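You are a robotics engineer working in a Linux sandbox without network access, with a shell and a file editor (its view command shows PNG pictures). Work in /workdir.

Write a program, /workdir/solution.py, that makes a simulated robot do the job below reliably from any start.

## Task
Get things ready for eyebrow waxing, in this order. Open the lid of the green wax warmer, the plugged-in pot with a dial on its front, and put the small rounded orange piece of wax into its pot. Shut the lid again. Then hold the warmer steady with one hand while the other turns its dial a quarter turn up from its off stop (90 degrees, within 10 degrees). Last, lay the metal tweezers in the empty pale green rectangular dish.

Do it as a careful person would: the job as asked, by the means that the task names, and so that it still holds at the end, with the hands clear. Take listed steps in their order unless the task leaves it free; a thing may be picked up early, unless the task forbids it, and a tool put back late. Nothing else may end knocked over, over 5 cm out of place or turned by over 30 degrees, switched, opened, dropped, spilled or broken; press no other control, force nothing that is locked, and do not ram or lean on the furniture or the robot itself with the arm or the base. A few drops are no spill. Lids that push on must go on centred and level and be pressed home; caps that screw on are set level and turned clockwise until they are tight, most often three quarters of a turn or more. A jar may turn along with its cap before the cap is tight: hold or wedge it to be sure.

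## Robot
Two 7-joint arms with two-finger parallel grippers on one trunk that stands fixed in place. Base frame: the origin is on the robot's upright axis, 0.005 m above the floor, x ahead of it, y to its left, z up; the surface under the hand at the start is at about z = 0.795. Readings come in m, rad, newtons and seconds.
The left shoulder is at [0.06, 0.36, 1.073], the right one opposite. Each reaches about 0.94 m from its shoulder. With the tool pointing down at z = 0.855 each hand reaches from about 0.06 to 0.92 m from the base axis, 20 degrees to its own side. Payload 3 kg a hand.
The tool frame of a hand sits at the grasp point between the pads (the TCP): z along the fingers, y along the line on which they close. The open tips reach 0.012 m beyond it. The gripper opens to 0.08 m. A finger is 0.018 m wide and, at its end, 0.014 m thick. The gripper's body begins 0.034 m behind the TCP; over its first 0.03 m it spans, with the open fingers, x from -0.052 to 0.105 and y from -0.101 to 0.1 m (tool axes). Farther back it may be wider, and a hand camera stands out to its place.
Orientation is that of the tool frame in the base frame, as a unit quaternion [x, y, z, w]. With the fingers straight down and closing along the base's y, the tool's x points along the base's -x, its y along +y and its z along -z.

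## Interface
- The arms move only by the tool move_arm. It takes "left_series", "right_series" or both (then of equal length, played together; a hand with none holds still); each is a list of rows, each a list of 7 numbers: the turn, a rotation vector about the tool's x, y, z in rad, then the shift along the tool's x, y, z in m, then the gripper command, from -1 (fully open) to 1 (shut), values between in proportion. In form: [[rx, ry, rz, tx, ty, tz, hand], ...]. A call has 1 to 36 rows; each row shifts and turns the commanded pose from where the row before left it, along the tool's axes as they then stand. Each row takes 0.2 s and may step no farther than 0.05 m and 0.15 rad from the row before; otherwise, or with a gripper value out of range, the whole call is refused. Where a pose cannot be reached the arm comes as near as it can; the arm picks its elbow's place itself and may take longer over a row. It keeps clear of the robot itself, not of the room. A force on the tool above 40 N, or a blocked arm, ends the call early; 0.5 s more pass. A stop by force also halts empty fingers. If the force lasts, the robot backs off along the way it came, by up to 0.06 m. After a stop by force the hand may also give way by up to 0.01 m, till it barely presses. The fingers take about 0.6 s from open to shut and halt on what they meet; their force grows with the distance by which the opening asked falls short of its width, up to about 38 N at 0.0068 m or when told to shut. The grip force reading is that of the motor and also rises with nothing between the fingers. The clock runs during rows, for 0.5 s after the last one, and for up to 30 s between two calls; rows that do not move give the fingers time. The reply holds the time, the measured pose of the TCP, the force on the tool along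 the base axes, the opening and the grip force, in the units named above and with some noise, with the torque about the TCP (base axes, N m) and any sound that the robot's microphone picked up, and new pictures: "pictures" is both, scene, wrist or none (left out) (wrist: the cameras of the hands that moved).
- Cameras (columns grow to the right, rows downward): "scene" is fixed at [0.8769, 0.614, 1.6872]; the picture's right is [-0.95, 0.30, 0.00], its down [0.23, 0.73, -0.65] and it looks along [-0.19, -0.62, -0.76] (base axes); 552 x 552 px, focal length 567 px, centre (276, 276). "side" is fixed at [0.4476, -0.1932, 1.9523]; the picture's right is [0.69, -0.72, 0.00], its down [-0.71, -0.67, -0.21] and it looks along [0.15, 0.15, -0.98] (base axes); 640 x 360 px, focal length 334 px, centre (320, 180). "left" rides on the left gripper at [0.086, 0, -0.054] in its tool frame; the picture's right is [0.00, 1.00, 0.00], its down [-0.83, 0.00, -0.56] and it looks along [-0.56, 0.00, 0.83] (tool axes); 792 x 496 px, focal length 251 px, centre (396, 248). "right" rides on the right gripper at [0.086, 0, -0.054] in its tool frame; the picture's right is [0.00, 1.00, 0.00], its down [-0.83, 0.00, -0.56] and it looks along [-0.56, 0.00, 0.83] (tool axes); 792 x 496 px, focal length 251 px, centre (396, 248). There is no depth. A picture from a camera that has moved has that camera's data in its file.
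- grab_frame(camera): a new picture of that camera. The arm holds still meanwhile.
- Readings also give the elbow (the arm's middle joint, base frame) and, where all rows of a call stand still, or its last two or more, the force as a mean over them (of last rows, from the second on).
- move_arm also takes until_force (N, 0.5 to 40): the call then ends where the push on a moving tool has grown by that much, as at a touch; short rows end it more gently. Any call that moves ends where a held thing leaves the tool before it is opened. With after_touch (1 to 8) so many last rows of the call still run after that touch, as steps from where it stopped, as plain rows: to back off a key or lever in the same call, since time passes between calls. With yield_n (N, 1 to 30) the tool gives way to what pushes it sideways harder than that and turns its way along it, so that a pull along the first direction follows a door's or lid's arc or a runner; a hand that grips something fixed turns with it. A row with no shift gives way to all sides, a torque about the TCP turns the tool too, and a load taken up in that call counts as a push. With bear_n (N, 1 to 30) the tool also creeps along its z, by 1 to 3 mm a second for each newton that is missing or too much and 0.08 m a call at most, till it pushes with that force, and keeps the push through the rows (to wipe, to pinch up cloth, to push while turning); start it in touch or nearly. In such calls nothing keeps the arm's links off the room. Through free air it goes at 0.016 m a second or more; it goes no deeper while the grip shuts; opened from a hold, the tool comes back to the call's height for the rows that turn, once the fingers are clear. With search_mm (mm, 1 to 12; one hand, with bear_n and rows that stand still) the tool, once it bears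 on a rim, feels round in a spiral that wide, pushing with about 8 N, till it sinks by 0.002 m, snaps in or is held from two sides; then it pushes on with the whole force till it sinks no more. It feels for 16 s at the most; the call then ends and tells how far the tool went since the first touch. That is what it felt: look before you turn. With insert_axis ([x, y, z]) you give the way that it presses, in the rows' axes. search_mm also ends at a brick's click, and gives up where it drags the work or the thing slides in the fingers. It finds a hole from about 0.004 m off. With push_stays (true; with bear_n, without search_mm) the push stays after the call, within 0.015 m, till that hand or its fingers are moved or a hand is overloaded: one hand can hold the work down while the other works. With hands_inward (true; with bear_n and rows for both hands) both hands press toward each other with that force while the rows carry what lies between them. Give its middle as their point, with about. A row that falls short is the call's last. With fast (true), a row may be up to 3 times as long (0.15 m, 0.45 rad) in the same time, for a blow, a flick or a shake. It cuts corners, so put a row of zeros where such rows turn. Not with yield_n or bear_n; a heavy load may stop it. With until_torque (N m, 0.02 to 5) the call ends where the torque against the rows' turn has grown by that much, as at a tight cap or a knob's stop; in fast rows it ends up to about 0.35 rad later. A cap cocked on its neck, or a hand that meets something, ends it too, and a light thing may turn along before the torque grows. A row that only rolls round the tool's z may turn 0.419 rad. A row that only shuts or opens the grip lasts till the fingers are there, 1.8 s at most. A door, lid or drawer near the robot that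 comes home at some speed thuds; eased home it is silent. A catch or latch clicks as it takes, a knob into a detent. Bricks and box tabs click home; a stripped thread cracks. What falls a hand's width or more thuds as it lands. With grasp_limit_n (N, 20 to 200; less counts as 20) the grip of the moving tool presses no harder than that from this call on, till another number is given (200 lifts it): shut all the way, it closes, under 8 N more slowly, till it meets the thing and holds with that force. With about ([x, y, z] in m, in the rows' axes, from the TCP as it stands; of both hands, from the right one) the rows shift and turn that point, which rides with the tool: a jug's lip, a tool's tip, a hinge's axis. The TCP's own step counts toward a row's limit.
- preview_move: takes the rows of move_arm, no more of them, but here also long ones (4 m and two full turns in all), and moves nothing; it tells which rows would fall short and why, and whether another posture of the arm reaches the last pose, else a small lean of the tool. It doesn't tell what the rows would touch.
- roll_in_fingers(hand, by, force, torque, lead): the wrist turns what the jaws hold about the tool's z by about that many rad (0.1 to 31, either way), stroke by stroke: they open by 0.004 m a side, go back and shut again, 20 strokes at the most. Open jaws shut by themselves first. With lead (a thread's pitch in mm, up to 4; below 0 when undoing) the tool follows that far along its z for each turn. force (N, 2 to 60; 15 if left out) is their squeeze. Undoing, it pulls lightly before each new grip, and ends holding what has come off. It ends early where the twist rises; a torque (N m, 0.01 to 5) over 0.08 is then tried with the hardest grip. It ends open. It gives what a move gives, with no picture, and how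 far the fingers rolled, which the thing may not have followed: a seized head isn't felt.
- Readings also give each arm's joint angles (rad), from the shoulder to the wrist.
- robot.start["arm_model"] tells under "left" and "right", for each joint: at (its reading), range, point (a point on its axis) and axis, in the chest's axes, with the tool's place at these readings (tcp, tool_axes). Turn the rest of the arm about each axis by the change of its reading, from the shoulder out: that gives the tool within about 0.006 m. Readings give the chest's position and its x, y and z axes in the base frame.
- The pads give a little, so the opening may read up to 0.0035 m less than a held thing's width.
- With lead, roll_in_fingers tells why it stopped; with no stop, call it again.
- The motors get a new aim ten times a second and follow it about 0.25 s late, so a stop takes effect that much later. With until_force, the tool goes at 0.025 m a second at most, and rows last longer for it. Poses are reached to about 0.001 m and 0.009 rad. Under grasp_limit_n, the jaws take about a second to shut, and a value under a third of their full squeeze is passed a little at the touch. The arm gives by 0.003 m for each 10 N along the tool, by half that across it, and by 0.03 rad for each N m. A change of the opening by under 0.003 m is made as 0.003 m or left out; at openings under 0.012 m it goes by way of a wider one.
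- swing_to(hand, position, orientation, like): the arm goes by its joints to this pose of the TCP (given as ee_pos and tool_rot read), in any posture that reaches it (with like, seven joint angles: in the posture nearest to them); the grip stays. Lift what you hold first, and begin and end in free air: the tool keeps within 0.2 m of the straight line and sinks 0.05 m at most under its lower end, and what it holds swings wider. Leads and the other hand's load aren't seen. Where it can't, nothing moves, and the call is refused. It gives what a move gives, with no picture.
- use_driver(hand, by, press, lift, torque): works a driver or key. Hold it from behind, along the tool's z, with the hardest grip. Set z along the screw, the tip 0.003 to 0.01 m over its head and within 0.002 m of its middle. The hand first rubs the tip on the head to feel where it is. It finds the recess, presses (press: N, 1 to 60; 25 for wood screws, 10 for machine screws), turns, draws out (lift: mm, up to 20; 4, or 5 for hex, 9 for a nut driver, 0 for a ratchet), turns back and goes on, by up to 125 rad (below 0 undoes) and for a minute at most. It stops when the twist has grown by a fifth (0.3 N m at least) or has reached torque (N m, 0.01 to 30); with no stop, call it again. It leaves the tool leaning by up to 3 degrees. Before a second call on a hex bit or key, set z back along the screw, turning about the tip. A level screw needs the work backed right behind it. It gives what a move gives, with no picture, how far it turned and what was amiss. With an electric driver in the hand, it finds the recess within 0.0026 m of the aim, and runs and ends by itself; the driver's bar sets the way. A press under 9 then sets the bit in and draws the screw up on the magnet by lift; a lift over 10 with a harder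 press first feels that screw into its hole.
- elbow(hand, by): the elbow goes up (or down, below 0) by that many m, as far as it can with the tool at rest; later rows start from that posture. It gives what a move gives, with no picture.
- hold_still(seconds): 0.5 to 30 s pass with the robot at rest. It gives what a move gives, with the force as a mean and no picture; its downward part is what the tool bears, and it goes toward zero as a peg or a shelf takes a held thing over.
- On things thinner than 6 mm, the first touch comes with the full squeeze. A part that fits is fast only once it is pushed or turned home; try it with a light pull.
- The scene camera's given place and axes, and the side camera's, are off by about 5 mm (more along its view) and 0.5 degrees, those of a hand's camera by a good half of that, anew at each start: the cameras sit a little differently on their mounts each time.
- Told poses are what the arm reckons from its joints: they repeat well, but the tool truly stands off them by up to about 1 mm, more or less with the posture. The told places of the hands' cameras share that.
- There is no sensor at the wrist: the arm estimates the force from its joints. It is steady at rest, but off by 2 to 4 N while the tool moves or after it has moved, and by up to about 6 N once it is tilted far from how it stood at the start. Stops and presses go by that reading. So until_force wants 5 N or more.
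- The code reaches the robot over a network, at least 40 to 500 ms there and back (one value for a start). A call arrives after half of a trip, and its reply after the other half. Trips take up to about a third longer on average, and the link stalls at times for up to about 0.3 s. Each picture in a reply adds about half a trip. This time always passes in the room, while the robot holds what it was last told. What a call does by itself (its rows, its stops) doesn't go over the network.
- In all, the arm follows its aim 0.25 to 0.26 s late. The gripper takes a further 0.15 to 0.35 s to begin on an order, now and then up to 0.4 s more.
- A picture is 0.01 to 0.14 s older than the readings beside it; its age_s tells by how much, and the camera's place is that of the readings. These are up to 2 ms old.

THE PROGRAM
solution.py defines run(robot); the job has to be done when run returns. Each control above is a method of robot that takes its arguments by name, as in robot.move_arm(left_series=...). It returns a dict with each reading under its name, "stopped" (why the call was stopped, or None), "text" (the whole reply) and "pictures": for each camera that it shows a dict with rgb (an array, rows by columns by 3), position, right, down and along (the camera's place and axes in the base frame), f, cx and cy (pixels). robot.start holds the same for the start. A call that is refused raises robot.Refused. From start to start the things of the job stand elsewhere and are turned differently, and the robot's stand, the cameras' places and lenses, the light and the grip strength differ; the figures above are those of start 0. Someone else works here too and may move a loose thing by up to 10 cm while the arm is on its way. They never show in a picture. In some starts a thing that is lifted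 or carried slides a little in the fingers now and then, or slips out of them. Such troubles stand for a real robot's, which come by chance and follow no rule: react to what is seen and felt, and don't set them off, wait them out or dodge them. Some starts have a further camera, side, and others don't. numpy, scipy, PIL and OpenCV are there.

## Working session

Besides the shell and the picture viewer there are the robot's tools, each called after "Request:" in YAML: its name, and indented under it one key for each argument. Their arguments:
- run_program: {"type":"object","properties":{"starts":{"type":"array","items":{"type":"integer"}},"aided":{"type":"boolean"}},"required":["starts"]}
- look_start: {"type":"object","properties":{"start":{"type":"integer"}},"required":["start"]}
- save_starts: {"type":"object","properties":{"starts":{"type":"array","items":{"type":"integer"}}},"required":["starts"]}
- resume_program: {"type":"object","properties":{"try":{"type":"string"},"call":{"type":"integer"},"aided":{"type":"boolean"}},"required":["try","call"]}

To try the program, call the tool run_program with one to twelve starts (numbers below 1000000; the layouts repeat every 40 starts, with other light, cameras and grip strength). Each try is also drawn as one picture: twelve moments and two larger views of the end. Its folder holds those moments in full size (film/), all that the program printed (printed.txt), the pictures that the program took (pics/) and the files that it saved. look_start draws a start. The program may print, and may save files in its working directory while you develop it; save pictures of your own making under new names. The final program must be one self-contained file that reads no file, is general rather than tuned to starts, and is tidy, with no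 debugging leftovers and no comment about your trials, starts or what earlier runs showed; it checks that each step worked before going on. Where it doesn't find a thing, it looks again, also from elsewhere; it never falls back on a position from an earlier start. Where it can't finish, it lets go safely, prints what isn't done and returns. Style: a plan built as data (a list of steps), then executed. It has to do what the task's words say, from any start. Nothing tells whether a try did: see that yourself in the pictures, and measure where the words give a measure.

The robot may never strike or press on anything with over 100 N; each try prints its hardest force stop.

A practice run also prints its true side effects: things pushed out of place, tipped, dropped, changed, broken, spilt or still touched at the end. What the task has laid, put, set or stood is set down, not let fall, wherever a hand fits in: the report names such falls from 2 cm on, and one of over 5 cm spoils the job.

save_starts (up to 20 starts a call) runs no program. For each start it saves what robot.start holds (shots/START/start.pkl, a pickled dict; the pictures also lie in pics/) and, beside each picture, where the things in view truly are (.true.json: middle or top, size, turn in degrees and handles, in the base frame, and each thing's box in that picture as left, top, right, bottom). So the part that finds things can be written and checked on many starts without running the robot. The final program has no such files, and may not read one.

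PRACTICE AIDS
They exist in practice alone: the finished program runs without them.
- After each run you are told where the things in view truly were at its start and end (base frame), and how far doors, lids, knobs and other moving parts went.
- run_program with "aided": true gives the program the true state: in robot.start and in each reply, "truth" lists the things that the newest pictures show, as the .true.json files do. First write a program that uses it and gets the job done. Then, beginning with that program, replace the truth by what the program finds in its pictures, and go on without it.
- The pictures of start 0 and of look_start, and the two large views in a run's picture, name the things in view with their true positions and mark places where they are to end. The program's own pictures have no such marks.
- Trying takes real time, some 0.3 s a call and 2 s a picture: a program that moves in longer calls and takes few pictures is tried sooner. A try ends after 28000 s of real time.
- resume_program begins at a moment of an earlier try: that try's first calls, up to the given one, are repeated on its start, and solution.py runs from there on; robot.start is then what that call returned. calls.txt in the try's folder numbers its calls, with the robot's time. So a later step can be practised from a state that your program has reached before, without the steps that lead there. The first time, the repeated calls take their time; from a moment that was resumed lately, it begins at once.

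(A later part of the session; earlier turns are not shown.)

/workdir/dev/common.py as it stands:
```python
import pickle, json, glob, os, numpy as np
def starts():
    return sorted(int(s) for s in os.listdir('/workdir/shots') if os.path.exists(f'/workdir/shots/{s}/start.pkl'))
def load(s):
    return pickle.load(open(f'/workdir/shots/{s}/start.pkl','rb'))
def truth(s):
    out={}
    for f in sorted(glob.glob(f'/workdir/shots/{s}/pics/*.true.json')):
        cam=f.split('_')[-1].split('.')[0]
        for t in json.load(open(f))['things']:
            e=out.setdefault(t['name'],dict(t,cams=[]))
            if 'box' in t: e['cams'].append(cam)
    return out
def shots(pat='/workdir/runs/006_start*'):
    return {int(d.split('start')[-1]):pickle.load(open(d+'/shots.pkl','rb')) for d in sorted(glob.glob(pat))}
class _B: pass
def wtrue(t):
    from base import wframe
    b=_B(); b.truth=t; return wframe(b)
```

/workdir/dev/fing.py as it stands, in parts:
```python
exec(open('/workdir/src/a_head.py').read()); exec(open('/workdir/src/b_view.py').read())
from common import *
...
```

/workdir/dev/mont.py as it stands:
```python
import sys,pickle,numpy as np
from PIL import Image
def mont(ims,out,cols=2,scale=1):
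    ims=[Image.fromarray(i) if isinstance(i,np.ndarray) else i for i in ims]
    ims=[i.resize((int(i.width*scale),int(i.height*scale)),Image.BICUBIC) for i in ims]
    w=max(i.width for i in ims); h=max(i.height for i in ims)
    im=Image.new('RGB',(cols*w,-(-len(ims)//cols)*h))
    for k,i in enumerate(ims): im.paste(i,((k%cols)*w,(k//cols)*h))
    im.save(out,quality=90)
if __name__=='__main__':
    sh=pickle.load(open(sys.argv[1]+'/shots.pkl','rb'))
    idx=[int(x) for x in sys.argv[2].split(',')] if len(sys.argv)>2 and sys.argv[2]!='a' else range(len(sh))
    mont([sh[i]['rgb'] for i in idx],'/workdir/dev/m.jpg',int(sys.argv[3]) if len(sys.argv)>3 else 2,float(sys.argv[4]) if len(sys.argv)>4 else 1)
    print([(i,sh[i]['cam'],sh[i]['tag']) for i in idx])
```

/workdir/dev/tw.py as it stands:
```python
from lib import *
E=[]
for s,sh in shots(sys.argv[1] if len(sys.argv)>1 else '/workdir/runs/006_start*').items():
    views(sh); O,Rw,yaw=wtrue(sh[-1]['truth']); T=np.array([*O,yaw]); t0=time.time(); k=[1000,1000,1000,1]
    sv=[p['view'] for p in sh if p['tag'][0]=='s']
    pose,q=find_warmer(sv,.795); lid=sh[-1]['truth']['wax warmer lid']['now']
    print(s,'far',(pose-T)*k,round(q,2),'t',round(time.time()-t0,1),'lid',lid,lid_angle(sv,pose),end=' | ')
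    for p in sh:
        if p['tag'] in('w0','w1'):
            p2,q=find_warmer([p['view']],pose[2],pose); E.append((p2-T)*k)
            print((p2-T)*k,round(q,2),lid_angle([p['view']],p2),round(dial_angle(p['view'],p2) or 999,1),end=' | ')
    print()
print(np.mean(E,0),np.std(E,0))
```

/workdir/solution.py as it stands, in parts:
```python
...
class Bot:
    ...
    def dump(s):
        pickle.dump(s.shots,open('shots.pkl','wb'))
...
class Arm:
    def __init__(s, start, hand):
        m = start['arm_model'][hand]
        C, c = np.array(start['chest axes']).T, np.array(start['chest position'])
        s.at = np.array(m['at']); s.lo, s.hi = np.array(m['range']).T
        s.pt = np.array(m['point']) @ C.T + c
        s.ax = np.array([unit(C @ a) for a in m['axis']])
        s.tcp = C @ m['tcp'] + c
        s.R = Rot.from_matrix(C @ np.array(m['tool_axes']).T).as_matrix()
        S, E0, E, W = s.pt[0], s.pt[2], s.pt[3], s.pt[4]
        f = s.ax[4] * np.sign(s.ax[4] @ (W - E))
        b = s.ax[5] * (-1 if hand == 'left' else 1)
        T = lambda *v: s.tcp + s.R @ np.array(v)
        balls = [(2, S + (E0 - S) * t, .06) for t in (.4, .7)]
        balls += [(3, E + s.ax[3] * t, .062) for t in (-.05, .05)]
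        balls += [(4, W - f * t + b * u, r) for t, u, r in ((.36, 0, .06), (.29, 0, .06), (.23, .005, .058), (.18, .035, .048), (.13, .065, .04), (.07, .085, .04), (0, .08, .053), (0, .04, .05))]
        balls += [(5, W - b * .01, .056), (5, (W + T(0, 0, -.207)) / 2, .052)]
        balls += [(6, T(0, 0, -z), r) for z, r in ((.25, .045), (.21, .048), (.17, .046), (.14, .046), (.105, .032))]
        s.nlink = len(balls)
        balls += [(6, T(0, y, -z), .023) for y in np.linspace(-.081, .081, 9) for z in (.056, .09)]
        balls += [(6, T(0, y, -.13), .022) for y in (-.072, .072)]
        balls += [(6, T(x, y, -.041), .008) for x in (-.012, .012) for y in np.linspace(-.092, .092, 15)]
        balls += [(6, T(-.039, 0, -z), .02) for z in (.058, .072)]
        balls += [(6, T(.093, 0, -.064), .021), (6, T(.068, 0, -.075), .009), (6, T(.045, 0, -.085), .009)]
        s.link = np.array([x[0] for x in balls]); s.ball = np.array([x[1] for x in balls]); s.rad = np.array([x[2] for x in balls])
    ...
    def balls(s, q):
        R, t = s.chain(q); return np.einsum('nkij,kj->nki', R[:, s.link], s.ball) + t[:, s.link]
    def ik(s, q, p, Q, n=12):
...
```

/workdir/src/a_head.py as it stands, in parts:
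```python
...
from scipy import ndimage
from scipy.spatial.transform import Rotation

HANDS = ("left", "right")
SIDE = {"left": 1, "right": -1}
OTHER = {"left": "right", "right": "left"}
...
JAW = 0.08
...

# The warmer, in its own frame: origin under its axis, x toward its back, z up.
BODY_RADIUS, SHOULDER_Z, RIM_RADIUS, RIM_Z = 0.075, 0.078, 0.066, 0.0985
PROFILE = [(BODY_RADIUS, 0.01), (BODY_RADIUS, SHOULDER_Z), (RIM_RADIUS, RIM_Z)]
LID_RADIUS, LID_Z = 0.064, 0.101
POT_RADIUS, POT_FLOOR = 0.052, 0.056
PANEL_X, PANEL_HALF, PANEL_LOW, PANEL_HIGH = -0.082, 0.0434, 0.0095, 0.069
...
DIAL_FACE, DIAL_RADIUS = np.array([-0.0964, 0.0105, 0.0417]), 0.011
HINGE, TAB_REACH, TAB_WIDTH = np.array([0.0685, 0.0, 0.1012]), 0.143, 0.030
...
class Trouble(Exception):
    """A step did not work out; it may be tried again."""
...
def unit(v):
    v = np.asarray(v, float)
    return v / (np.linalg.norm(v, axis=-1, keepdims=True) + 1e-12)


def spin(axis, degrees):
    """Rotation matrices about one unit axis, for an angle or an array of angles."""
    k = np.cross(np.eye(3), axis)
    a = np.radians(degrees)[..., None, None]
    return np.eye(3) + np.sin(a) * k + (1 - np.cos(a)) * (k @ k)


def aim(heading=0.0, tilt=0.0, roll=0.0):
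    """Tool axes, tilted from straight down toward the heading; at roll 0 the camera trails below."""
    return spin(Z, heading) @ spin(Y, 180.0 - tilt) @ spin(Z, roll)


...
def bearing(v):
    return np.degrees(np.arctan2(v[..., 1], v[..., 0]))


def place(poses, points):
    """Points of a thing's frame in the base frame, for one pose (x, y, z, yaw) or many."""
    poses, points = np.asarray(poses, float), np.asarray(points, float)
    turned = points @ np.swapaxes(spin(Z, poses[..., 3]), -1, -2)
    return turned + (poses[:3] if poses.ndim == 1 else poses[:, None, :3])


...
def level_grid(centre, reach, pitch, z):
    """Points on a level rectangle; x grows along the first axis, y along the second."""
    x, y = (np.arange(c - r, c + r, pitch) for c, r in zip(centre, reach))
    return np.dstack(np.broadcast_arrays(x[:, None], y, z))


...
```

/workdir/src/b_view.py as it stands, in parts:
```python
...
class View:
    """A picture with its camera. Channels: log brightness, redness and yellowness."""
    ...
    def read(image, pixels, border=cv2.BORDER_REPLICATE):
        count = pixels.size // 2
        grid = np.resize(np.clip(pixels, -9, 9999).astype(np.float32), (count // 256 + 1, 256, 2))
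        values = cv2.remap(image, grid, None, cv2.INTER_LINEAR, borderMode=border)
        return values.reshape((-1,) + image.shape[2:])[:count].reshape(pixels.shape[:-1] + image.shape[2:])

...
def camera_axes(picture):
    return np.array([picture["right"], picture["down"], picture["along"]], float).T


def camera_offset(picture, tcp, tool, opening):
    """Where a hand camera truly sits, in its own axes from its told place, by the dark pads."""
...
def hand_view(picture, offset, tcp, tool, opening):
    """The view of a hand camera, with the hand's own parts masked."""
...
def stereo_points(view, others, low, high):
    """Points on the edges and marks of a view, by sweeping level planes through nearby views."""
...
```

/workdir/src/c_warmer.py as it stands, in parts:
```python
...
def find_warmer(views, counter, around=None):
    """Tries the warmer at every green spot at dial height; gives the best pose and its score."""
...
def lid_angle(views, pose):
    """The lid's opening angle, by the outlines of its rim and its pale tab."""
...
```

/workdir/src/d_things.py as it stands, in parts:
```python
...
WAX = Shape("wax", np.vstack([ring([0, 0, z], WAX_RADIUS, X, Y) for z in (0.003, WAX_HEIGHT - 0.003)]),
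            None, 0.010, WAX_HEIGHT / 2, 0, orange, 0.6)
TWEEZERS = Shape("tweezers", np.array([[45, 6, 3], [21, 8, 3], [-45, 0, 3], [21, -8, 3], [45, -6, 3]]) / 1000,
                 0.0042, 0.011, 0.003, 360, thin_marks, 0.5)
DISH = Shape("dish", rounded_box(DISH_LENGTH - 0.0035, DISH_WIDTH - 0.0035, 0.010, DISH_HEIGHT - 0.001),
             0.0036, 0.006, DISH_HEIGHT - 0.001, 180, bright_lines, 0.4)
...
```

```bash
cd /workdir
cat > src/e_arm.py <<'EOF'

# ---------------------------------------------------------------- arms and room

class Arm:
    """Kinematics of one arm, with its links, hand and fingers as balls, for many postures at once."""

    def __init__(self, start, hand):
        model = start["arm_model"][hand]
        chest, origin = np.array(start["chest axes"]), np.array(start["chest position"])
        self.at, (self.low, self.high) = np.array(model["at"]), np.array(model["range"]).T
        self.points, self.axes = model["point"] @ chest + origin, unit(model["axis"] @ chest)
        self.tcp = model["tcp"] @ chest + origin
        self.tool_axes = Rotation.from_matrix((model["tool_axes"] @ chest).T).as_matrix()
        shoulder, _, upper, elbow, wrist, _, _ = self.points
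        back = self.axes[4] * np.sign(self.axes[4] @ (elbow - wrist))
        inward = -SIDE[hand] * self.axes[5]
        balls = [(2, shoulder + (upper - shoulder) * t, 0.06) for t in (0.4, 0.7)]
        balls += [(3, elbow + self.axes[3] * t, 0.062) for t in (-0.05, 0.05)]
        balls += [(4, wrist + back * t + inward * u, r) for t, u, r in FOREARM_BALLS]
        balls += [(5, wrist - inward * 0.01, 0.056), (5, (wrist + self.tcp - 0.207 * self.tool_axes[:, 2]) / 2, 0.052)]
        balls += [(6, self.tcp + self.tool_axes @ ball[:3], ball[3]) for ball in WRIST_BALLS + HAND_BALLS + FINGER_BALLS]
        self.link, self.centres, self.radii = map(np.array, zip(*balls))
        self.fingers = slice(-len(FINGER_BALLS), None)
        self.hand = slice(-len(HAND_BALLS + FINGER_BALLS), -len(FINGER_BALLS))
        self.links = slice(0, self.hand.start)

    def chain(self, q):
        turn, shift, turns, shifts = np.eye(3), np.zeros(3), [], []
        for i in range(7):
            joint = spin(self.axes[i], np.degrees(q[:, i] - self.at[i]))
            shift = shift + (turn @ (self.points[i] - joint @ self.points[i])[..., None])[..., 0]
            turn = turn @ joint
            turns.append(turn)
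            shifts.append(shift)
        return np.stack(turns, 1), np.stack(shifts, 1)

    def tool(self, q):
        turns, shifts = self.chain(q[None])
        return turns[0, 6] @ self.tcp + shifts[0, 6], turns[0, 6] @ self.tool_axes

    def balls(self, q, opening):
        turns, shifts = self.chain(q)
        centres = self.centres.copy()
        centres[self.fingers] += np.sign(FINGER_BALLS)[:, 1:2] * self.tool_axes[:, 1] * opening / 2
        return np.einsum("nkij,kj->nki", turns[:, self.link], centres) + shifts[:, self.link]

    def solve(self, q, position, axes, rounds=10):
        """Takes postures the shortest way to tool poses; gives them and which of them got there."""
        for _ in range(rounds):
            turns, shifts = self.chain(q)
            tcp = turns[:, 6] @ self.tcp + shifts[:, 6]
            twist = Rotation.from_matrix(axes @ np.swapaxes(turns[:, 6] @ self.tool_axes, 1, 2)).as_rotvec()
            error = np.c_[position - tcp, 0.3 * twist]
            reached = np.linalg.norm(error, axis=1) < 5e-4
            if reached.all():
                break
            along = np.einsum("nkij,kj->nki", turns, self.axes)
            lever = tcp[:, None] - np.einsum("nkij,kj->nki", turns, self.points) - shifts
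            slopes = np.concatenate([np.cross(along, lever), 0.3 * along], 2)
            step = (slopes @ np.linalg.solve(np.swapaxes(slopes, 1, 2) @ slopes + 1e-4 * np.eye(6), error[..., None]))[..., 0]
            q = np.clip(q + step / np.maximum(1, 2 * np.abs(step).max(1, keepdims=True)), self.low, self.high)
        return q, reached


def drum_distance(points, radius, low, high):
    """Distance from an upright cylinder about the origin; negative inside."""
    out = np.hypot(points[..., 0], points[..., 1]) - radius
    over = np.maximum(points[..., 2] - high, low - points[..., 2])
    return np.hypot(np.maximum(out, 0), np.maximum(over, 0)) + np.minimum(np.maximum(out, over), 0)


def warmer_distance(points, pose, lid):
    local = (points - pose[:3]) @ spin(Z, pose[3])
    body = drum_distance(local, BODY_RADIUS, 0, RIM_Z)
    cover = drum_distance((local - HINGE) @ spin(Y, lid) + HINGE + 0.005 * X, BODY_RADIUS, RIM_Z, LID_TOP)
    front = np.linalg.norm(local - np.clip(local, [DIAL_FACE[0], -PANEL_HALF, 0], [0, PANEL_HALF, PANEL_HIGH]), axis=-1)
    return np.minimum(np.minimum(body, cover), front)


class Clutter:
    """Distances from all that stands on the counter beside the warmer, out of stereo points."""

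    PITCH = 0.008

    def __init__(self, points, warmer):
        grid = level_grid((0.65, 0), (0.5, 0.8), self.PITCH, warmer[2])
        self.origin = grid[0, 0]
        cells = np.int32(np.round((points - self.origin) / self.PITCH))
        count = np.zeros(grid.shape[:2] + (60,), np.float32)
        np.add.at(count, tuple(cells[((cells >= 0) & (cells < count.shape)).all(1)].T), 1)
        solid = (count > 1) & (ndimage.uniform_filter(count, 3) * 27 > 14)
        levels = np.arange(count.shape[2]) * self.PITCH
        height = (solid * levels).max(2)
        local = (grid - warmer[:3]) @ spin(Z, warmer[3])
        height[(height < 0.03) | (np.hypot(local[..., 0], local[..., 1]) < 0.115)] = 0
        # Smooth tops show no marks, so the appliances in the warmer's row count as tall and deep.
        row = np.where((local[..., 0] > -0.115) & (height > 0), np.maximum(height, LID_TOP), 0)
        row = np.maximum.accumulate(ndimage.grey_closing(row, (1, 13)), 0)
        self.height = np.where((row > 0.2) | (local[..., 0] > 0.17), 1.0, np.maximum(height, row))
        self.field = np.float32(ndimage.distance_transform_edt(levels >= self.height[..., None]) - 1) * self.PITCH

    def distance(self, points):
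        return ndimage.map_coordinates(self.field, np.moveaxis(points - self.origin, -1, 0) / self.PITCH, order=1, mode="nearest")

EOF
cat > src/f_body.py <<'EOF'

# ---------------------------------------------------------------- moving

Option = namedtuple("Option", "hand cost way")


def between(start, end, step, turn):
    """Poses after start up to end, at most step m and turn rad apart."""
    twist = Rotation.from_matrix(start[1].T @ end[1]).as_rotvec()
    count = int(max(np.linalg.norm(end[0] - start[0]) / step, np.linalg.norm(twist) / turn)) + 1
    return [(start[0] + (end[0] - start[0]) * t, start[1] @ Rotation.from_rotvec(twist * t).as_matrix())
            for t in np.arange(1, count + 1) / count]


def shifted(pose, by):
    return pose[0] + by, pose[1]


def backed(pose, distance):
    return shifted(pose, -distance * pose[1][:, 2])


class Body:
    """The robot's calls and its newest readings."""

    def __init__(self, robot):
        self.robot, self.readings = robot, dict(robot.start)
        self.arms = {hand: Arm(robot.start, hand) for hand in HANDS}
        self.asked = {hand: JAW for hand in HANDS}
        self.offsets = {}

    def call(self, name, **arguments):
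        reply = getattr(self.robot, name)(**arguments)
        self.readings.update(reply)
        return reply

    def pose(self, hand):
        return np.array(self.readings[hand + "_ee_pos"]), Rotation.from_quat(self.readings[hand + "_tool_rot"]).as_matrix()

    def joints(self, hand):
        return np.array(self.readings[hand + "_joint angles"])

    def opening(self, hand):
        return self.readings[hand + "_grip_width"]

    def force(self, hand):
        return np.array(self.readings[hand + "_contact_force"])

    def look(self, camera):
        picture = self.call("grab_frame", camera=camera)["pictures"][camera]
        if camera not in HANDS:
            return View(picture, np.array(picture["position"]), camera_axes(picture))
        if camera not in self.offsets:
            self.offsets[camera] = camera_offset(picture, *self.pose(camera), self.opening(camera))
        return hand_view(picture, self.offsets[camera], *self.pose(camera), self.opening(camera))

    def play(self, hand, rows, **options):
        grip = 1 - 2 * self.asked[hand] / JAW
        return self.call("move_arm", **{hand + "_series": [[*map(float, row), grip] for row in rows]}, **options)

    def jaws(self, hand, opening, **options):
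        self.asked[hand] = opening
        self.play(hand, np.zeros((1, 6)), **options)
        return self.opening(hand)

    def move(self, hand, way, step=0.03, turn=0.12, **options):
        """Goes through poses in straight lines; tells whether it got to the last one unstopped."""
        poses = [self.pose(hand)]
        for pose in way:
            poses += between(poses[-1], pose, step, turn)
        rows = [np.r_[Rotation.from_matrix(a[1].T @ b[1]).as_rotvec(), (b[0] - a[0]) @ a[1]] for a, b in zip(poses, poses[1:])]
        for i in range(0, len(rows), 36):
            if self.play(hand, rows[i:i + 36], **options)["stopped"]:
                return False
        return np.linalg.norm(self.pose(hand)[0] - way[-1][0]) < 0.006

    def swing(self, hand, q):
        position, axes = self.arms[hand].tool(q)
        reply = self.call("swing_to", hand=hand, position=position.tolist(),
                          orientation=Rotation.from_matrix(axes).as_quat().tolist(), like=q.tolist())
        return not reply["stopped"]


class Mover(Body):
    """Chooses hands, tool poses and postures that keep clear of the room and of the other arm."""

    def __init__(self, robot):
        super().__init__(robot)
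        self.warmer, self.lid, self.clutter = None, 0.0, None

    def crowding(self, hand, q, opening, touching=False):
        """For each posture, how near it comes to things: 0 with room to spare, over 1 in touch."""
        arm, other = self.arms[hand], self.arms[OTHER[hand]]
        balls = arm.balls(q, opening)
        theirs = other.balls(self.joints(OTHER[hand])[None], self.opening(OTHER[hand]))[0]
        apart = (cdist(balls.reshape(-1, 3), theirs) - other.radii).min(1).reshape(len(q), -1) - arm.radii
        loose = self.clutter.distance(balls) - arm.radii
        warmer = warmer_distance(balls, self.warmer, self.lid) - arm.radii
        exact = np.minimum(warmer, balls[..., 2] - self.warmer[2] - arm.radii)
        gaps = [(np.minimum(loose, exact)[:, arm.links] - 0.008) / 0.04, (apart - 0.01) / 0.04,
                (loose[:, arm.hand.start:] + 0.004) / 0.03, exact[:, arm.hand] / 0.01]
        if not touching:
            gaps.append(warmer[:, arm.fingers] / 0.01)
        return np.array([np.maximum(1 - gap.min(1), 0) for gap in gaps]).T

    def choose(self, options, opening=JAW, touching=False, seeds=12):
        """The best of some ways, each with as many poses, and the posture to begin it in."""
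        best = (np.inf, None, None)
        for hand in sorted({option.hand for option in options}):
            arm, now = self.arms[hand], self.joints(hand)
            mine = [option for option in options if option.hand == hand]
            which = np.repeat(np.arange(len(mine)), seeds)
            q = np.clip(arm.at + np.random.default_rng(1).normal(size=(len(which), 7)) * SEED_SPREAD, arm.low, arm.high)
            q[::seeds] = now
            first, worst = None, 0.0
            for poses in zip(*[option.way for option in mine]):
                position, axes = (np.array(part)[which] for part in zip(*poses))
                q, reached = arm.solve(q, position, axes, 25 if first is None else 10)
                stiff = 1.15 - np.minimum(q - arm.low, arm.high - q).min(1) / 0.25
                worst = np.maximum(worst, np.c_[self.crowding(hand, q, opening, touching), stiff])
                keep = reached & (worst.max(1) < 1)
                first, q, worst, which = (q if first is None else first)[keep], q[keep], worst[keep], which[keep]
                if not keep.any():
                    break
            else:
                change = np.linalg.norm(first - now, axis=1)
                cost = np.array([option.cost for option in mine])[which] + 2 * (worst ** 2).sum(1)
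                cost += 0.1 * change + 0.05 * np.linalg.norm(first - arm.at, axis=1)
                if cost.min() < best[0]:
                    best = (cost.min(), mine[which[cost.argmin()]], first[cost.argmin()])
        if best[1] is None:
            raise Trouble("no arm gets there with room to spare")
        return best[1:]

    def travel(self, hand, goal):
        """Brings an arm into a posture, by way of raised ones where the direct way is crowded."""
        arm, now = self.arms[hand], self.joints(hand)

        def raised(q, by):
            position, axes = arm.tool(q)
            return arm.solve(q[None], position + by, axes)[0][0]

        def cost(route):
            path = np.vstack([np.linspace(a, b, 15) for a, b in zip([now] + route, route)])
            crowding = self.crowding(hand, path, self.opening(hand))
            worse = np.maximum(crowding.max(0) - crowding[[0, -1]].max(0), 0)
            length = np.linalg.norm(np.diff(path, axis=0), axis=1).sum()
            return 100 * (worse[crowding.max(0) > 0.9] > 0.1).any() + 5 * worse.sum() + 0.3 * length + 0.1 * len(route)

        lifts = [0.08 * Z, 0.16 * Z - 0.08 * X, 0.2 * Z - 0.2 * X + 0.15 * SIDE[hand] * Y]
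        outs, ins = ([[]] + [[raised(q, by)] for by in lifts] for q in (now, goal))
        route = min((a + b + c + [goal] for a in outs for b in ([], [arm.at]) for c in ins), key=cost)
        if cost(route) > 100:
            raise Trouble("no free way for the arm")
        for a, b in zip([now] + route, route):
            for q in np.linspace(a, b, int(np.abs(b - a)[:6].max() / 1.2) + 2)[1:]:
                near = np.abs(q - self.joints(hand)).max() < 0.12
                if not (self.move(hand, [arm.tool(q)]) if near else self.swing(hand, q)):
                    raise Trouble("the arm was stopped on its way")

    def go(self, options, opening=JAW, touching=False):
        """Chooses among ways and brings the hand to the first pose of the chosen one."""
        option, q = self.choose(options, opening, touching)
        self.travel(option.hand, q)
        return option

    def park(self, hand):
        rest = (np.array([0.38, 0.45 * SIDE[hand], self.warmer[2] + 0.38]), aim())
        if np.linalg.norm(self.pose(hand)[0] - rest[0]) > 0.03:
            self.go([Option(hand, 0, [rest])])

EOF
python - <<'EOF'
p='/workdir/src/a_head.py'; s=open(p).read()
s=s.replace("from scipy.spatial.transform","from scipy.spatial.distance import cdist\nfrom scipy.spatial.transform")
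s=s.replace("LID_RADIUS, LID_Z = 0.064, 0.101","LID_RADIUS, LID_Z, LID_TOP = 0.064, 0.101, 0.12")
s=s.replace("\n# The warmer, in its own","""SEED_SPREAD = np.array([0.9, 0.6, 0.9, 0.2, 1.1, 0.6, 1.4])

# Balls round the robot: (x, y, z, radius) in tool axes; (toward elbow, inward, radius) from the wrist.
FINGER_BALLS = [(0, side * y, z, r) for side in (1, -1)
                for y, z, r in ((0.007, 0.004, 0.01), (0.013, -0.012, 0.01), (0.016, -0.026, 0.012))]
HAND_BALLS = ([(0, y, z, 0.023) for y in np.linspace(-0.081, 0.081, 7) for z in (-0.057, -0.09)]
              + [(x, y, -0.041, 0.008) for x in (-0.013, 0.013) for y in np.linspace(-0.093, 0.093, 9)]
              + [(0, 0.072, -0.13, 0.022), (0, -0.072, -0.13, 0.022), (-0.039, 0, -0.058, 0.02), (-0.039, 0, -0.072, 0.02),
                 (0.093, 0, -0.064, 0.025), (0.068, 0, -0.075, 0.01), (0.045, 0, -0.085, 0.01)])
WRIST_BALLS = [(0, 0, z, r) for z, r in ((-0.25, 0.045), (-0.21, 0.048), (-0.17, 0.046), (-0.14, 0.046))]
FOREARM_BALLS = [(0.36, 0, 0.06), (0.29, 0, 0.06), (0.23, 0.005, 0.058), (0.18, 0.035, 0.048),
                 (0.13, 0.065, 0.04), (0.07, 0.085, 0.04), (0, 0.08, 0.053), (0, 0.04, 0.05)]

# The warmer, in its own""")
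open(p,'w').write(s)
EOF
cat > dev/z_dev.py <<'EOF'


# ---- dev logging
import pickle as _pk, time as _tm, traceback as _tb, builtins as _bi
np.set_printoptions(precision=3, suppress=True, linewidth=220)
_LOG=open('log.txt','w'); _T={}; _SH=[]
def log(*a): _bi.print(*a,file=_LOG,flush=True)
def print(*a): _bi.print(*a); log('PRINT',*a)
def _who(): return '/'.join(f.name for f in _tb.extract_stack()[:-2] if f.filename==_who.__code__.co_filename and f.name not in('run','_run','call','play','<lambda>','<listcomp>','_w','_call','_look','_choose','execute','attempt'))
_c0=Body.call; _N=[0]
def _wt():
    piv=np.array(_T['wax warmer lid']['pivot']); d=np.array(_T['wax warmer dial']['pivot'])
    yaw=bearing(piv-d)-np.degrees(np.arctan2(-.01,.151)); Rw=spin(Z,yaw)
    return np.array([*(piv-Rw@[.0685,0,.101]+d-Rw@[-.0825,.01,.041])/2,yaw])
def _call(self,name,**k):
    for t in self.robot.start.get('truth',[]): _T.setdefault(t['name'],t)
    try: r=_c0(self,name,**k)
    except Exception as e: log('REFUSED',_who(),name,e); raise
    _N[0]+=1
    for t in r.get('truth',[]): _T[t['name']]=t
    if name!='grab_frame':
        h=k.get('hand') or ('left' if 'left_series' in k else 'right'); p=self.pose(h)[0]; W=getattr(self,'warmer',None)
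        extra=[l for l in r['text'].split('\n') if l and not l.startswith(("left","right","chest","time_s"))]
        log(_N[0],r['time_s'],_who(),h[0],p,'' if W is None else np.round(1000*(p-W[:3])@spin(Z,W[3]),1),'F',self.force(h),'w',self.opening(h),*(['STOP',r['stopped']] if r['stopped'] else []),*extra,*(['dq',np.abs(self.joints(h)-k['like']).max().round(2)] if 'like' in k else []))
    else: self._pic=r['pictures'][k['camera']]
    return r
Body.call=_call
_l0=Body.look
def _look(self,cam):
    v=_l0(self,cam); p=dict(self._pic); p.update(cam=cam,tag=_who(),truth=dict(_T),pose={h:self.pose(h) for h in HANDS},width={h:self.opening(h) for h in HANDS},joints={h:self.joints(h) for h in HANDS},warmer=getattr(self,'warmer',None),lid=getattr(self,'lid',None))
    p['rgb']=cv2.imencode('.png',p['rgb'])[1]
    _SH.append(p); log(_N[0],'pic',len(_SH)-1,cam,p['tag'],*(['TRUE W',_wt(),'lid',_T['wax warmer lid']['now'],'dial',_T['wax warmer dial']['now']] if 'wax warmer dial' in _T and 'wax warmer lid' in _T else [])); return v
Body.look=_look
def _wrap(n):
    f=globals()[n]
    def _w(*a,**k):
        t=_tm.process_time(); r=f(*a,**k); log('  ',n,getattr(a[0],'name',''),r,'%.1fs'%(_tm.process_time()-t)); return r
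    globals()[n]=_w
for _n in('find_warmer','lid_angle','dial_angle','find_shape'): _wrap(_n)
_ch=Mover.choose
def _choose(self,options,*a,**k):
    t=_tm.process_time(); o,q=_ch(self,options,*a,**k); R=o.way[-1][1]
    log('   choose',_who(),len(options),o.hand,'cost %.2f'%o.cost,'heading %.0f tilt %.0f'%(bearing(R[:,2]),np.degrees(np.arccos(-R[2,2].clip(-1,1)))),'q',q.round(2),'%.1fs'%(_tm.process_time()-t)); return o,q
Mover.choose=_choose
_run=run
def run(robot):
    try: _run(robot)
    finally:
        _pk.dump(_SH,open('shots.pkl','wb')); _pk.dump({k:v for k,v in robot.start.items() if k!='pictures'},open('start.pkl','wb'))
EOF
cat > dev/e5.py <<'EOF'

def run(robot):
    j=Mover(robot); V={h:[] for h in HANDS}
    for h in HANDS:
        j.look(h)
        for x,y,z in ((.55,.2,1.28),(.5,.2,1.25),(.5,.265,1.25)):
            j.move(h,[(np.array([x,y*SIDE[h],z]),aim(0,15))]); V[h].append(j.look(h))
    sv=[V[h][i] for i in (2,1) for h in HANDS]
    j.warmer,q=find_warmer(sv,.795); j.lid=lid_angle(sv,j.warmer)
    j.clutter=Clutter(np.vstack([stereo_points(V[h][1],V[h][::2],.76,1.15) for h in HANDS]),j.warmer)
    np.save('height.npy',j.clutter.height)
    at=lambda p,*a:(place(j.warmer,p),spin(Z,j.warmer[3])@aim(*a))
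    j.park('right'); h='left'
    j.go([Option(h,0,[at([-.13,0,.2],0,30,0)])]); v=j.look(h); j.warmer,q=find_warmer([v],j.warmer[2],j.warmer); j.lid=lid_angle([v],j.warmer)
    j.jaws(h,0)
    j.go([Option(h,0,[at([0,.03,.18],0,0,90),at([0,.08,.11],0,0,90)])],0,True)
    for r in (0,.04,.06,.068,.073,.076,.079,.082,.085):
        j.move(h,[at([0,r,.14],0,0,90)]); j.move(h,[at([0,r,.08],0,0,90)],step=.002,until_force=6); j.look('scene'); j.move(h,[at([0,r,.14],0,0,90)])
EOF
cat > build.sh <<'EOF'
#!/bin/bash
# build.sh [final|dev] [experiment]
cd /workdir
if [ "$1" = final ]; then cat src/[a-y]_*.py > solution.py; else cat src/[a-y]_*.py $2 dev/z_dev.py > solution.py; fi
python -m py_compile solution.py && wc -l solution.py
EOF
chmod +x build.sh; ./build.sh dev dev/e5.py
python - <<'EOF'
p='/workdir/dev/common.py'; s=open(p).read()
s=s.replace("    return {int(d.split('start')[-1]):pickle.load(open(d+'/shots.pkl','rb')) for d in sorted(glob.glob(pat))}","    return {int(d.split('start')[-1]):loadshots(d) for d in sorted(glob.glob(pat))}\ndef loadshots(d):\n    import cv2\n    sh=pickle.load(open(d+'/shots.pkl','rb'))\n    for p in sh:\n        if p['rgb'].ndim<3: p['rgb']=cv2.imdecode(p['rgb'],1)\n    return sh")
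open(p,'w').write(s)
p='/workdir/dev/mont.py'; s=open(p).read()
s=s.replace("sh=pickle.load(open(sys.argv[1]+'/shots.pkl','rb'))","from common import loadshots; sh=loadshots(sys.argv[1])")
open(p,'w').write(s)
EOF
cd dev; python -c "
from common import *
for s in starts():
    T=truth(s); print(s,T['wax warmer']['centre'][:2],T['wax warmer']['yaw']+90,T['wax warmer lid']['now'],T['wax block']['centre'][:2],end=' | ')
"
```

```text
780 solution.py
0 [0.877, 0.028] 0.0 -0.0 [0.551, 0.372] | 1 [0.877, -0.064] -5.0 -0.0 [0.474, 0.156] | 3 [0.847, 0.025] 2.0 -0.0 [0.715, 0.067] | 4 [0.857, -0.013] 3.0 -0.0 [0.367, 0.198] | 5 [0.854, -0.066] -6.0 16.1 [0.494, 0.184] | 6 [0.785, -0.128] -6.0 11.0 [0.349, 0.134] | 9 [0.83, -0.054] 6.0 -0.0 [0.663, -0.053] | 11 [0.879, -0.051] 1.0 11.9 [0.385, 0.036] | 12 [0.803, 0.019] 4.0 -0.0 [0.403, 0.177] | 13 [0.808, -0.082] -2.0 7.2 [0.516, 0.102] | 14 [0.785, -0.043] -2.0 -0.0 [0.302, 0.125] | 15 [0.863, 0.021] -1.0 -0.0 [0.52, 0.4] | 16 [0.823, 0.07] 2.0 18.9 [0.572, 0.197] | 17 [0.862, -0.052] 0.0 17.0 [0.631, -0.065] | 18 [0.837, 0.081] 6.0 17.0 [0.686, 0.207] | 20 [0.833, -0.057] -4.0 10.9 [0.463, 0.067] | 22 [0.83, -0.063] -3.0 -0.0 [0.455, 0.211] | 25 [0.842, 0.061] 4.0 15.2 [0.507, 0.222] | 26 [0.832, -0.044] -2.0 -0.0 [0.562, 0.015] | 27 [0.83, 0.04] 7.0 -0.0 [0.388, 0.044] | 29 [0.808, -0.042] -1.0 -0.0 [0.323, -0.017] | 30 [0.817, 0.01] -2.0 -0.0 [0.565, 0.377] | 31 [0.839, -0.015] 2.0 -0.0 [0.394, 0.238] | 32 [0.852, -0.105] -6.0 12.9 [0.667, -0.093] | 33 [0.849, 0.138] 25.0 -0.0 [0.576, 0.227] | 35 [0.876, 0.031] 5.0 12.2 [0.38, 0.263] | 36 [0.841, 0.019] 5.0 -0.0 [0.474, 0.16] | 38 [0.846, -0.119] -7.0 14.1 [0.562, -0.031] | 
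```

Request:
run_program:
  starts: [22]
  aided: true

```text
start 22: the program crashed; ended at 22 s after 18 calls; force stops 0; side effects: none; picture: runs/007_start22/film.png
truly, at the start (base frame, m): wax warmer lid middle [0.832, -0.063, 0.911], turned to -0.0 degrees (shut 0.0, open 100.0); wax block middle [0.455, 0.211, 0.812], turned 28.0 degrees; wax warmer middle [0.83, -0.063, 0.852], turned -93.0 degrees; wax warmer dial middle [0.744, -0.049, 0.844], turned to 0.0 degrees (shut 0.0, open 140.0); tweezers middle [0.632, 0.001, 0.806], turned 141.0 degrees; wax dish middle [0.369, -0.084, 0.812], turned 162.0 degrees; dabber dish middle [0.602, -0.182, 0.893], slid to -0.0 (shut 0.0, open 0.004); makeup mirror head middle [0.841, -0.304, 1.035], turned to 0.0 degrees (shut 0.0, open 40.0); hot roller middle [0.643, 0.171, 0.834], turned -93.0 degrees; polish remover dabber middle [0.602, -0.182, 0.844], turned -93.0 degrees; hot roller middle [0.647, 0.251, 0.834], turned -93.0 degrees; gel pot lid middle [0.596, -0.291, 0.83], turned -93.0 degrees
truly, at the end (base frame, m): wax warmer lid middle [0.832, -0.063, 0.911], turned to -0.0 degrees (shut 0.0, open 100.0); wax block middle [0.455, 0.211, 0.812], turned 28.0 degrees; wax warmer middle [0.83, -0.063, 0.852], turned -93.0 degrees; wax warmer dial middle [0.744, -0.049, 0.844], turned to 0.0 degrees (shut 0.0, open 140.0); tweezers middle [0.632, 0.001, 0.806], turned 141.0 degrees; wax dish middle [0.369, -0.084, 0.812], turned 162.0 degrees; dabber dish middle [0.602, -0.182, 0.893], slid to -0.0 (shut 0.0, open 0.004); polish remover dabber middle [0.602, -0.182, 0.844], turned -93.0 degrees; nail gel brush middle [0.658, -0.254, 0.808], turned 2.0 degrees; makeup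 mirror head middle [0.841, -0.304, 1.035], turned to 0.0 degrees (shut 0.0, open 40.0); roller set switch middle [0.766, 0.161, 0.824], turned to -11.0 degrees (shut -11.0, open 11.0); hot roller middle [0.643, 0.171, 0.834], turned -93.0 degrees; gel pot lid middle [0.596, -0.291, 0.83], turned -93.0 degrees; mirror light button middle [0.795, -0.301, 0.823], slid to -0.0 (shut 0.0, open 0.002); hot roller middle [0.692, 0.208, 0.834], turned -93.0 degrees; gel polish pot middle [0.596, -0.291, 0.814], turned -93.0 degrees
truly, parts that move: wax warmer lid turns from 0 (shut) to 100 (open) degrees: -0 at the start, -0 to -0 on the way, -0 at the end; wax warmer dial turns from 0 (shut) to 140 (open) degrees: 0 at the start, 0 to 0 on the way, 0 at the end; dabber dish slides from 0 (shut) to 4 (open) mm: -0 at the start, -0 to -0 on the way, -0 at the end; makeup mirror head turns from 0 (shut) to 40 (open) degrees: 0 at the start, 0 to 0 on the way, 0 at the end; roller set switch turns from -11 (shut) to 11 (open) degrees: -11 at the start, -11 to -11 on the way, -11 at the end; mirror light button slides from 0 (shut) to 2 (open) mm: -0 at the start, -0 to -0 on the way, -0 at the end
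Traceback (most recent call last):
  File "solution.py", line 778, in run
    try: _run(robot)
         ~~~~^^^^^^^
  File "solution.py", line 729, in run
    j.go([Option(h,0,[at([0,.03,.18],0,0,90),at([0,.08,.11],0,0,90)])],0,True)
    ~~~~^^^^^^^^^^^^^^^^^^^^^^^^^^^^^^^^^^^^^^^^^^^^^^^^^^^^^^^^^^^^^^^^^^^^^^
  File "solution.py", line 705, in go
    option, q = self.choose(options, opening, touching)
                ~~~~~~~~~~~^^^^^^^^^^^^^^^^^^^^^^^^^^^^
  File "solution.py", line 773, in _choose
    t=_tm.process_time(); o,q=_ch(self,options,*a,**k); R=o.way[-1][1]
                              ~~~^^^^^^^^^^^^^^^^^^^^^
  File "solution.py", line 674, in choose
    raise Trouble("no arm gets there with room to spare")
<run_path>.Trouble: no arm gets there with room to spare
```

```bash
cd /workdir && cat runs/007_start22/log.txt | cut -c1-200; sed -i 's/,0,0,90)/,0,20,90)/g' dev/e5.py; ./build.sh dev dev/e5.py; cd dev; python - <<'EOF'
from lib import *
sh=loadshots('../runs/007_start22'); H=np.load('../runs/007_start22/height.npy')
im=cv2.applyColorMap(np.uint8(np.clip(H[::-1,::-1]/.2,0,1)*255),cv2.COLORMAP_TURBO)[...,::-1]
mont([sh[2]['rgb'],sh[6]['rgb'],sh[-1]['rgb'],cv2.resize(im,(792,496),interpolation=0)],'m.jpg',2,.8)
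EOF
```

```text
1 pic 0 left  TRUE W [ 0.833 -0.063  0.803 -2.677] lid -0.0 dial 0.0
2 1.8 move l [0.55 0.2  1.28]  F [-0.2  0.6  0.5] w 0.0801
3 pic 1 left  TRUE W [ 0.833 -0.063  0.803 -2.677] lid -0.0 dial 0.0
4 3.4 move l [0.501 0.199 1.249]  F [-0.3  2.   0.4] w 0.0801
5 pic 2 left  TRUE W [ 0.833 -0.063  0.803 -2.677] lid -0.0 dial 0.0
6 5.2 move l [0.499 0.265 1.251]  F [-0.9 -1.3  0.3] w 0.0801
7 pic 3 left  TRUE W [ 0.833 -0.063  0.803 -2.677] lid -0.0 dial 0.0
8 pic 4 right  TRUE W [ 0.833 -0.063  0.803 -2.677] lid -0.0 dial 0.0
9 7.7 move r [ 0.55 -0.2   1.28]  F [ 0.4 -0.9 -0.8] w 0.0801
10 pic 5 right  TRUE W [ 0.833 -0.063  0.803 -2.677] lid -0.0 dial 0.0
11 9.4 move r [ 0.499 -0.2    1.25 ]  F [ 1.  -2.2 -3.6] w 0.0801
12 pic 6 right  TRUE W [ 0.833 -0.063  0.803 -2.677] lid -0.0 dial 0.0
13 11.3 move r [ 0.5   -0.266  1.25 ]  F [-0.1 -2.  -1.9] w 0.0801
14 pic 7 right  TRUE W [ 0.833 -0.063  0.803 -2.677] lid -0.0 dial 0.0
   find_warmer  (array([ 0.831, -0.065,  0.804, -2.465]), 0.5157124400138855) 1.2s
   lid_angle  1.75 0.0s
   choose park/go 1 right cost 0.00 heading 0 tilt 0 q [-0.01 -0.74 -0.19  2.44 -0.13  1.44 -0.14] 0.0s
15 16.4 park/go/travel/swing r [ 0.38  -0.45   1.184] [-434.2 -404.5  379.9] F [ 1.2  0.2 -2.1] w 0.0801 dq 0.01
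   choose go 1 left cost 0.00 heading -2 tilt 30 q [ 0.62  0.55 -0.02  1.61 -0.48  0.59  0.91] 0.0s
16 19.1 go/travel/swing l [ 0.702 -0.06   1.004] [-129.3   -0.6  200.1] F [-0.1  0.7  0.6] w 0.0801 dq 0.01
17 pic 8 left  TRUE W [ 0.833 -0.063  0.803 -2.677] lid -0.0 dial 0.0
   find_warmer  (array([ 0.833, -0.064,  0.804, -2.849]), 0.6392955780029297) 0.1s
   lid_angle  0.75 0.0s
18 21.6 jaws l [ 0.701 -0.059  1.004] [-132.1   -1.8  200.3] F [0.3 0.8 0.6] w 0.0
780 solution.py
```

View /workdir/dev/m.jpg

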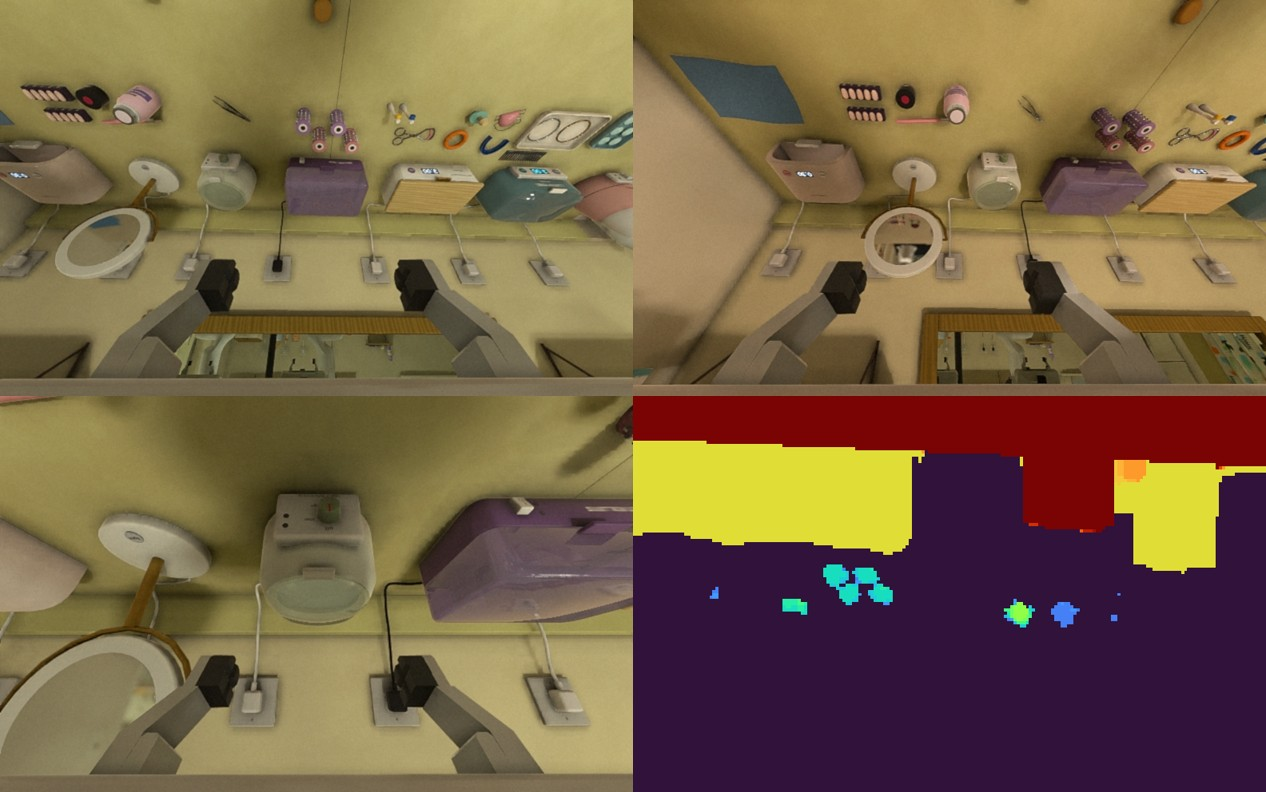

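Request:
run_program:
  starts: [22]
  aided: true

```text
start 22: the program crashed; ended at 22 s after 18 calls; force stops 0; side effects: none; picture: runs/008_start22/film.png
truly, at the start (base frame, m): wax warmer lid middle [0.832, -0.063, 0.911], turned to -0.0 degrees (shut 0.0, open 100.0); wax block middle [0.455, 0.211, 0.812], turned 28.0 degrees; wax warmer middle [0.83, -0.063, 0.852], turned -93.0 degrees; wax warmer dial middle [0.744, -0.049, 0.844], turned to 0.0 degrees (shut 0.0, open 140.0); tweezers middle [0.632, 0.001, 0.806], turned 141.0 degrees; wax dish middle [0.369, -0.084, 0.812], turned 162.0 degrees; dabber dish middle [0.602, -0.182, 0.893], slid to -0.0 (shut 0.0, open 0.004); makeup mirror head middle [0.841, -0.304, 1.035], turned to 0.0 degrees (shut 0.0, open 40.0); hot roller middle [0.643, 0.171, 0.834], turned -93.0 degrees; polish remover dabber middle [0.602, -0.182, 0.844], turned -93.0 degrees; hot roller middle [0.647, 0.251, 0.834], turned -93.0 degrees; gel pot lid middle [0.596, -0.291, 0.83], turned -93.0 degrees
truly, at the end (base frame, m): wax warmer lid middle [0.832, -0.063, 0.911], turned to -0.0 degrees (shut 0.0, open 100.0); wax block middle [0.455, 0.211, 0.812], turned 28.0 degrees; wax warmer middle [0.83, -0.063, 0.852], turned -93.0 degrees; wax warmer dial middle [0.744, -0.049, 0.844], turned to 0.0 degrees (shut 0.0, open 140.0); tweezers middle [0.632, 0.001, 0.806], turned 141.0 degrees; wax dish middle [0.369, -0.084, 0.812], turned 162.0 degrees; dabber dish middle [0.602, -0.182, 0.893], slid to -0.0 (shut 0.0, open 0.004); polish remover dabber middle [0.602, -0.182, 0.844], turned -93.0 degrees; nail gel brush middle [0.658, -0.254, 0.808], turned 2.0 degrees; makeup mirror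 head middle [0.841, -0.304, 1.035], turned to 0.0 degrees (shut 0.0, open 40.0); roller set switch middle [0.766, 0.161, 0.824], turned to -11.0 degrees (shut -11.0, open 11.0); hot roller middle [0.643, 0.171, 0.834], turned -93.0 degrees; gel pot lid middle [0.596, -0.291, 0.83], turned -93.0 degrees; hot roller middle [0.692, 0.208, 0.834], turned -93.0 degrees; mirror light button middle [0.795, -0.301, 0.823], slid to -0.0 (shut 0.0, open 0.002); gel polish pot middle [0.596, -0.291, 0.814], turned -93.0 degrees
truly, parts that move: wax warmer lid turns from 0 (shut) to 100 (open) degrees: -0 at the start, -0 to -0 on the way, -0 at the end; wax warmer dial turns from 0 (shut) to 140 (open) degrees: 0 at the start, 0 to 0 on the way, 0 at the end; dabber dish slides from 0 (shut) to 4 (open) mm: -0 at the start, -0 to -0 on the way, -0 at the end; makeup mirror head turns from 0 (shut) to 40 (open) degrees: 0 at the start, 0 to 0 on the way, 0 at the end; roller set switch turns from -11 (shut) to 11 (open) degrees: -11 at the start, -11 to -11 on the way, -11 at the end; mirror light button slides from 0 (shut) to 2 (open) mm: -0 at the start, -0 to -0 on the way, -0 at the end
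Traceback (most recent call last):
  File "solution.py", line 778, in run
    try: _run(robot)
         ~~~~^^^^^^^
  File "solution.py", line 729, in run
    j.go([Option(h,0,[at([0,.03,.18],0,20,90),at([0,.08,.11],0,20,90)])],0,True)
    ~~~~^^^^^^^^^^^^^^^^^^^^^^^^^^^^^^^^^^^^^^^^^^^^^^^^^^^^^^^^^^^^^^^^^^^^^^^^
  File "solution.py", line 705, in go
    option, q = self.choose(options, opening, touching)
                ~~~~~~~~~~~^^^^^^^^^^^^^^^^^^^^^^^^^^^^
  File "solution.py", line 773, in _choose
    t=_tm.process_time(); o,q=_ch(self,options,*a,**k); R=o.way[-1][1]
                              ~~~^^^^^^^^^^^^^^^^^^^^^
  File "solution.py", line 674, in choose
    raise Trouble("no arm gets there with room to spare")
<run_path>.Trouble: no arm gets there with room to spare
```

```bash
cd /workdir && tail -n +25 runs/008_start22/log.txt | cut -c1-220
```

```text
(no output)
```

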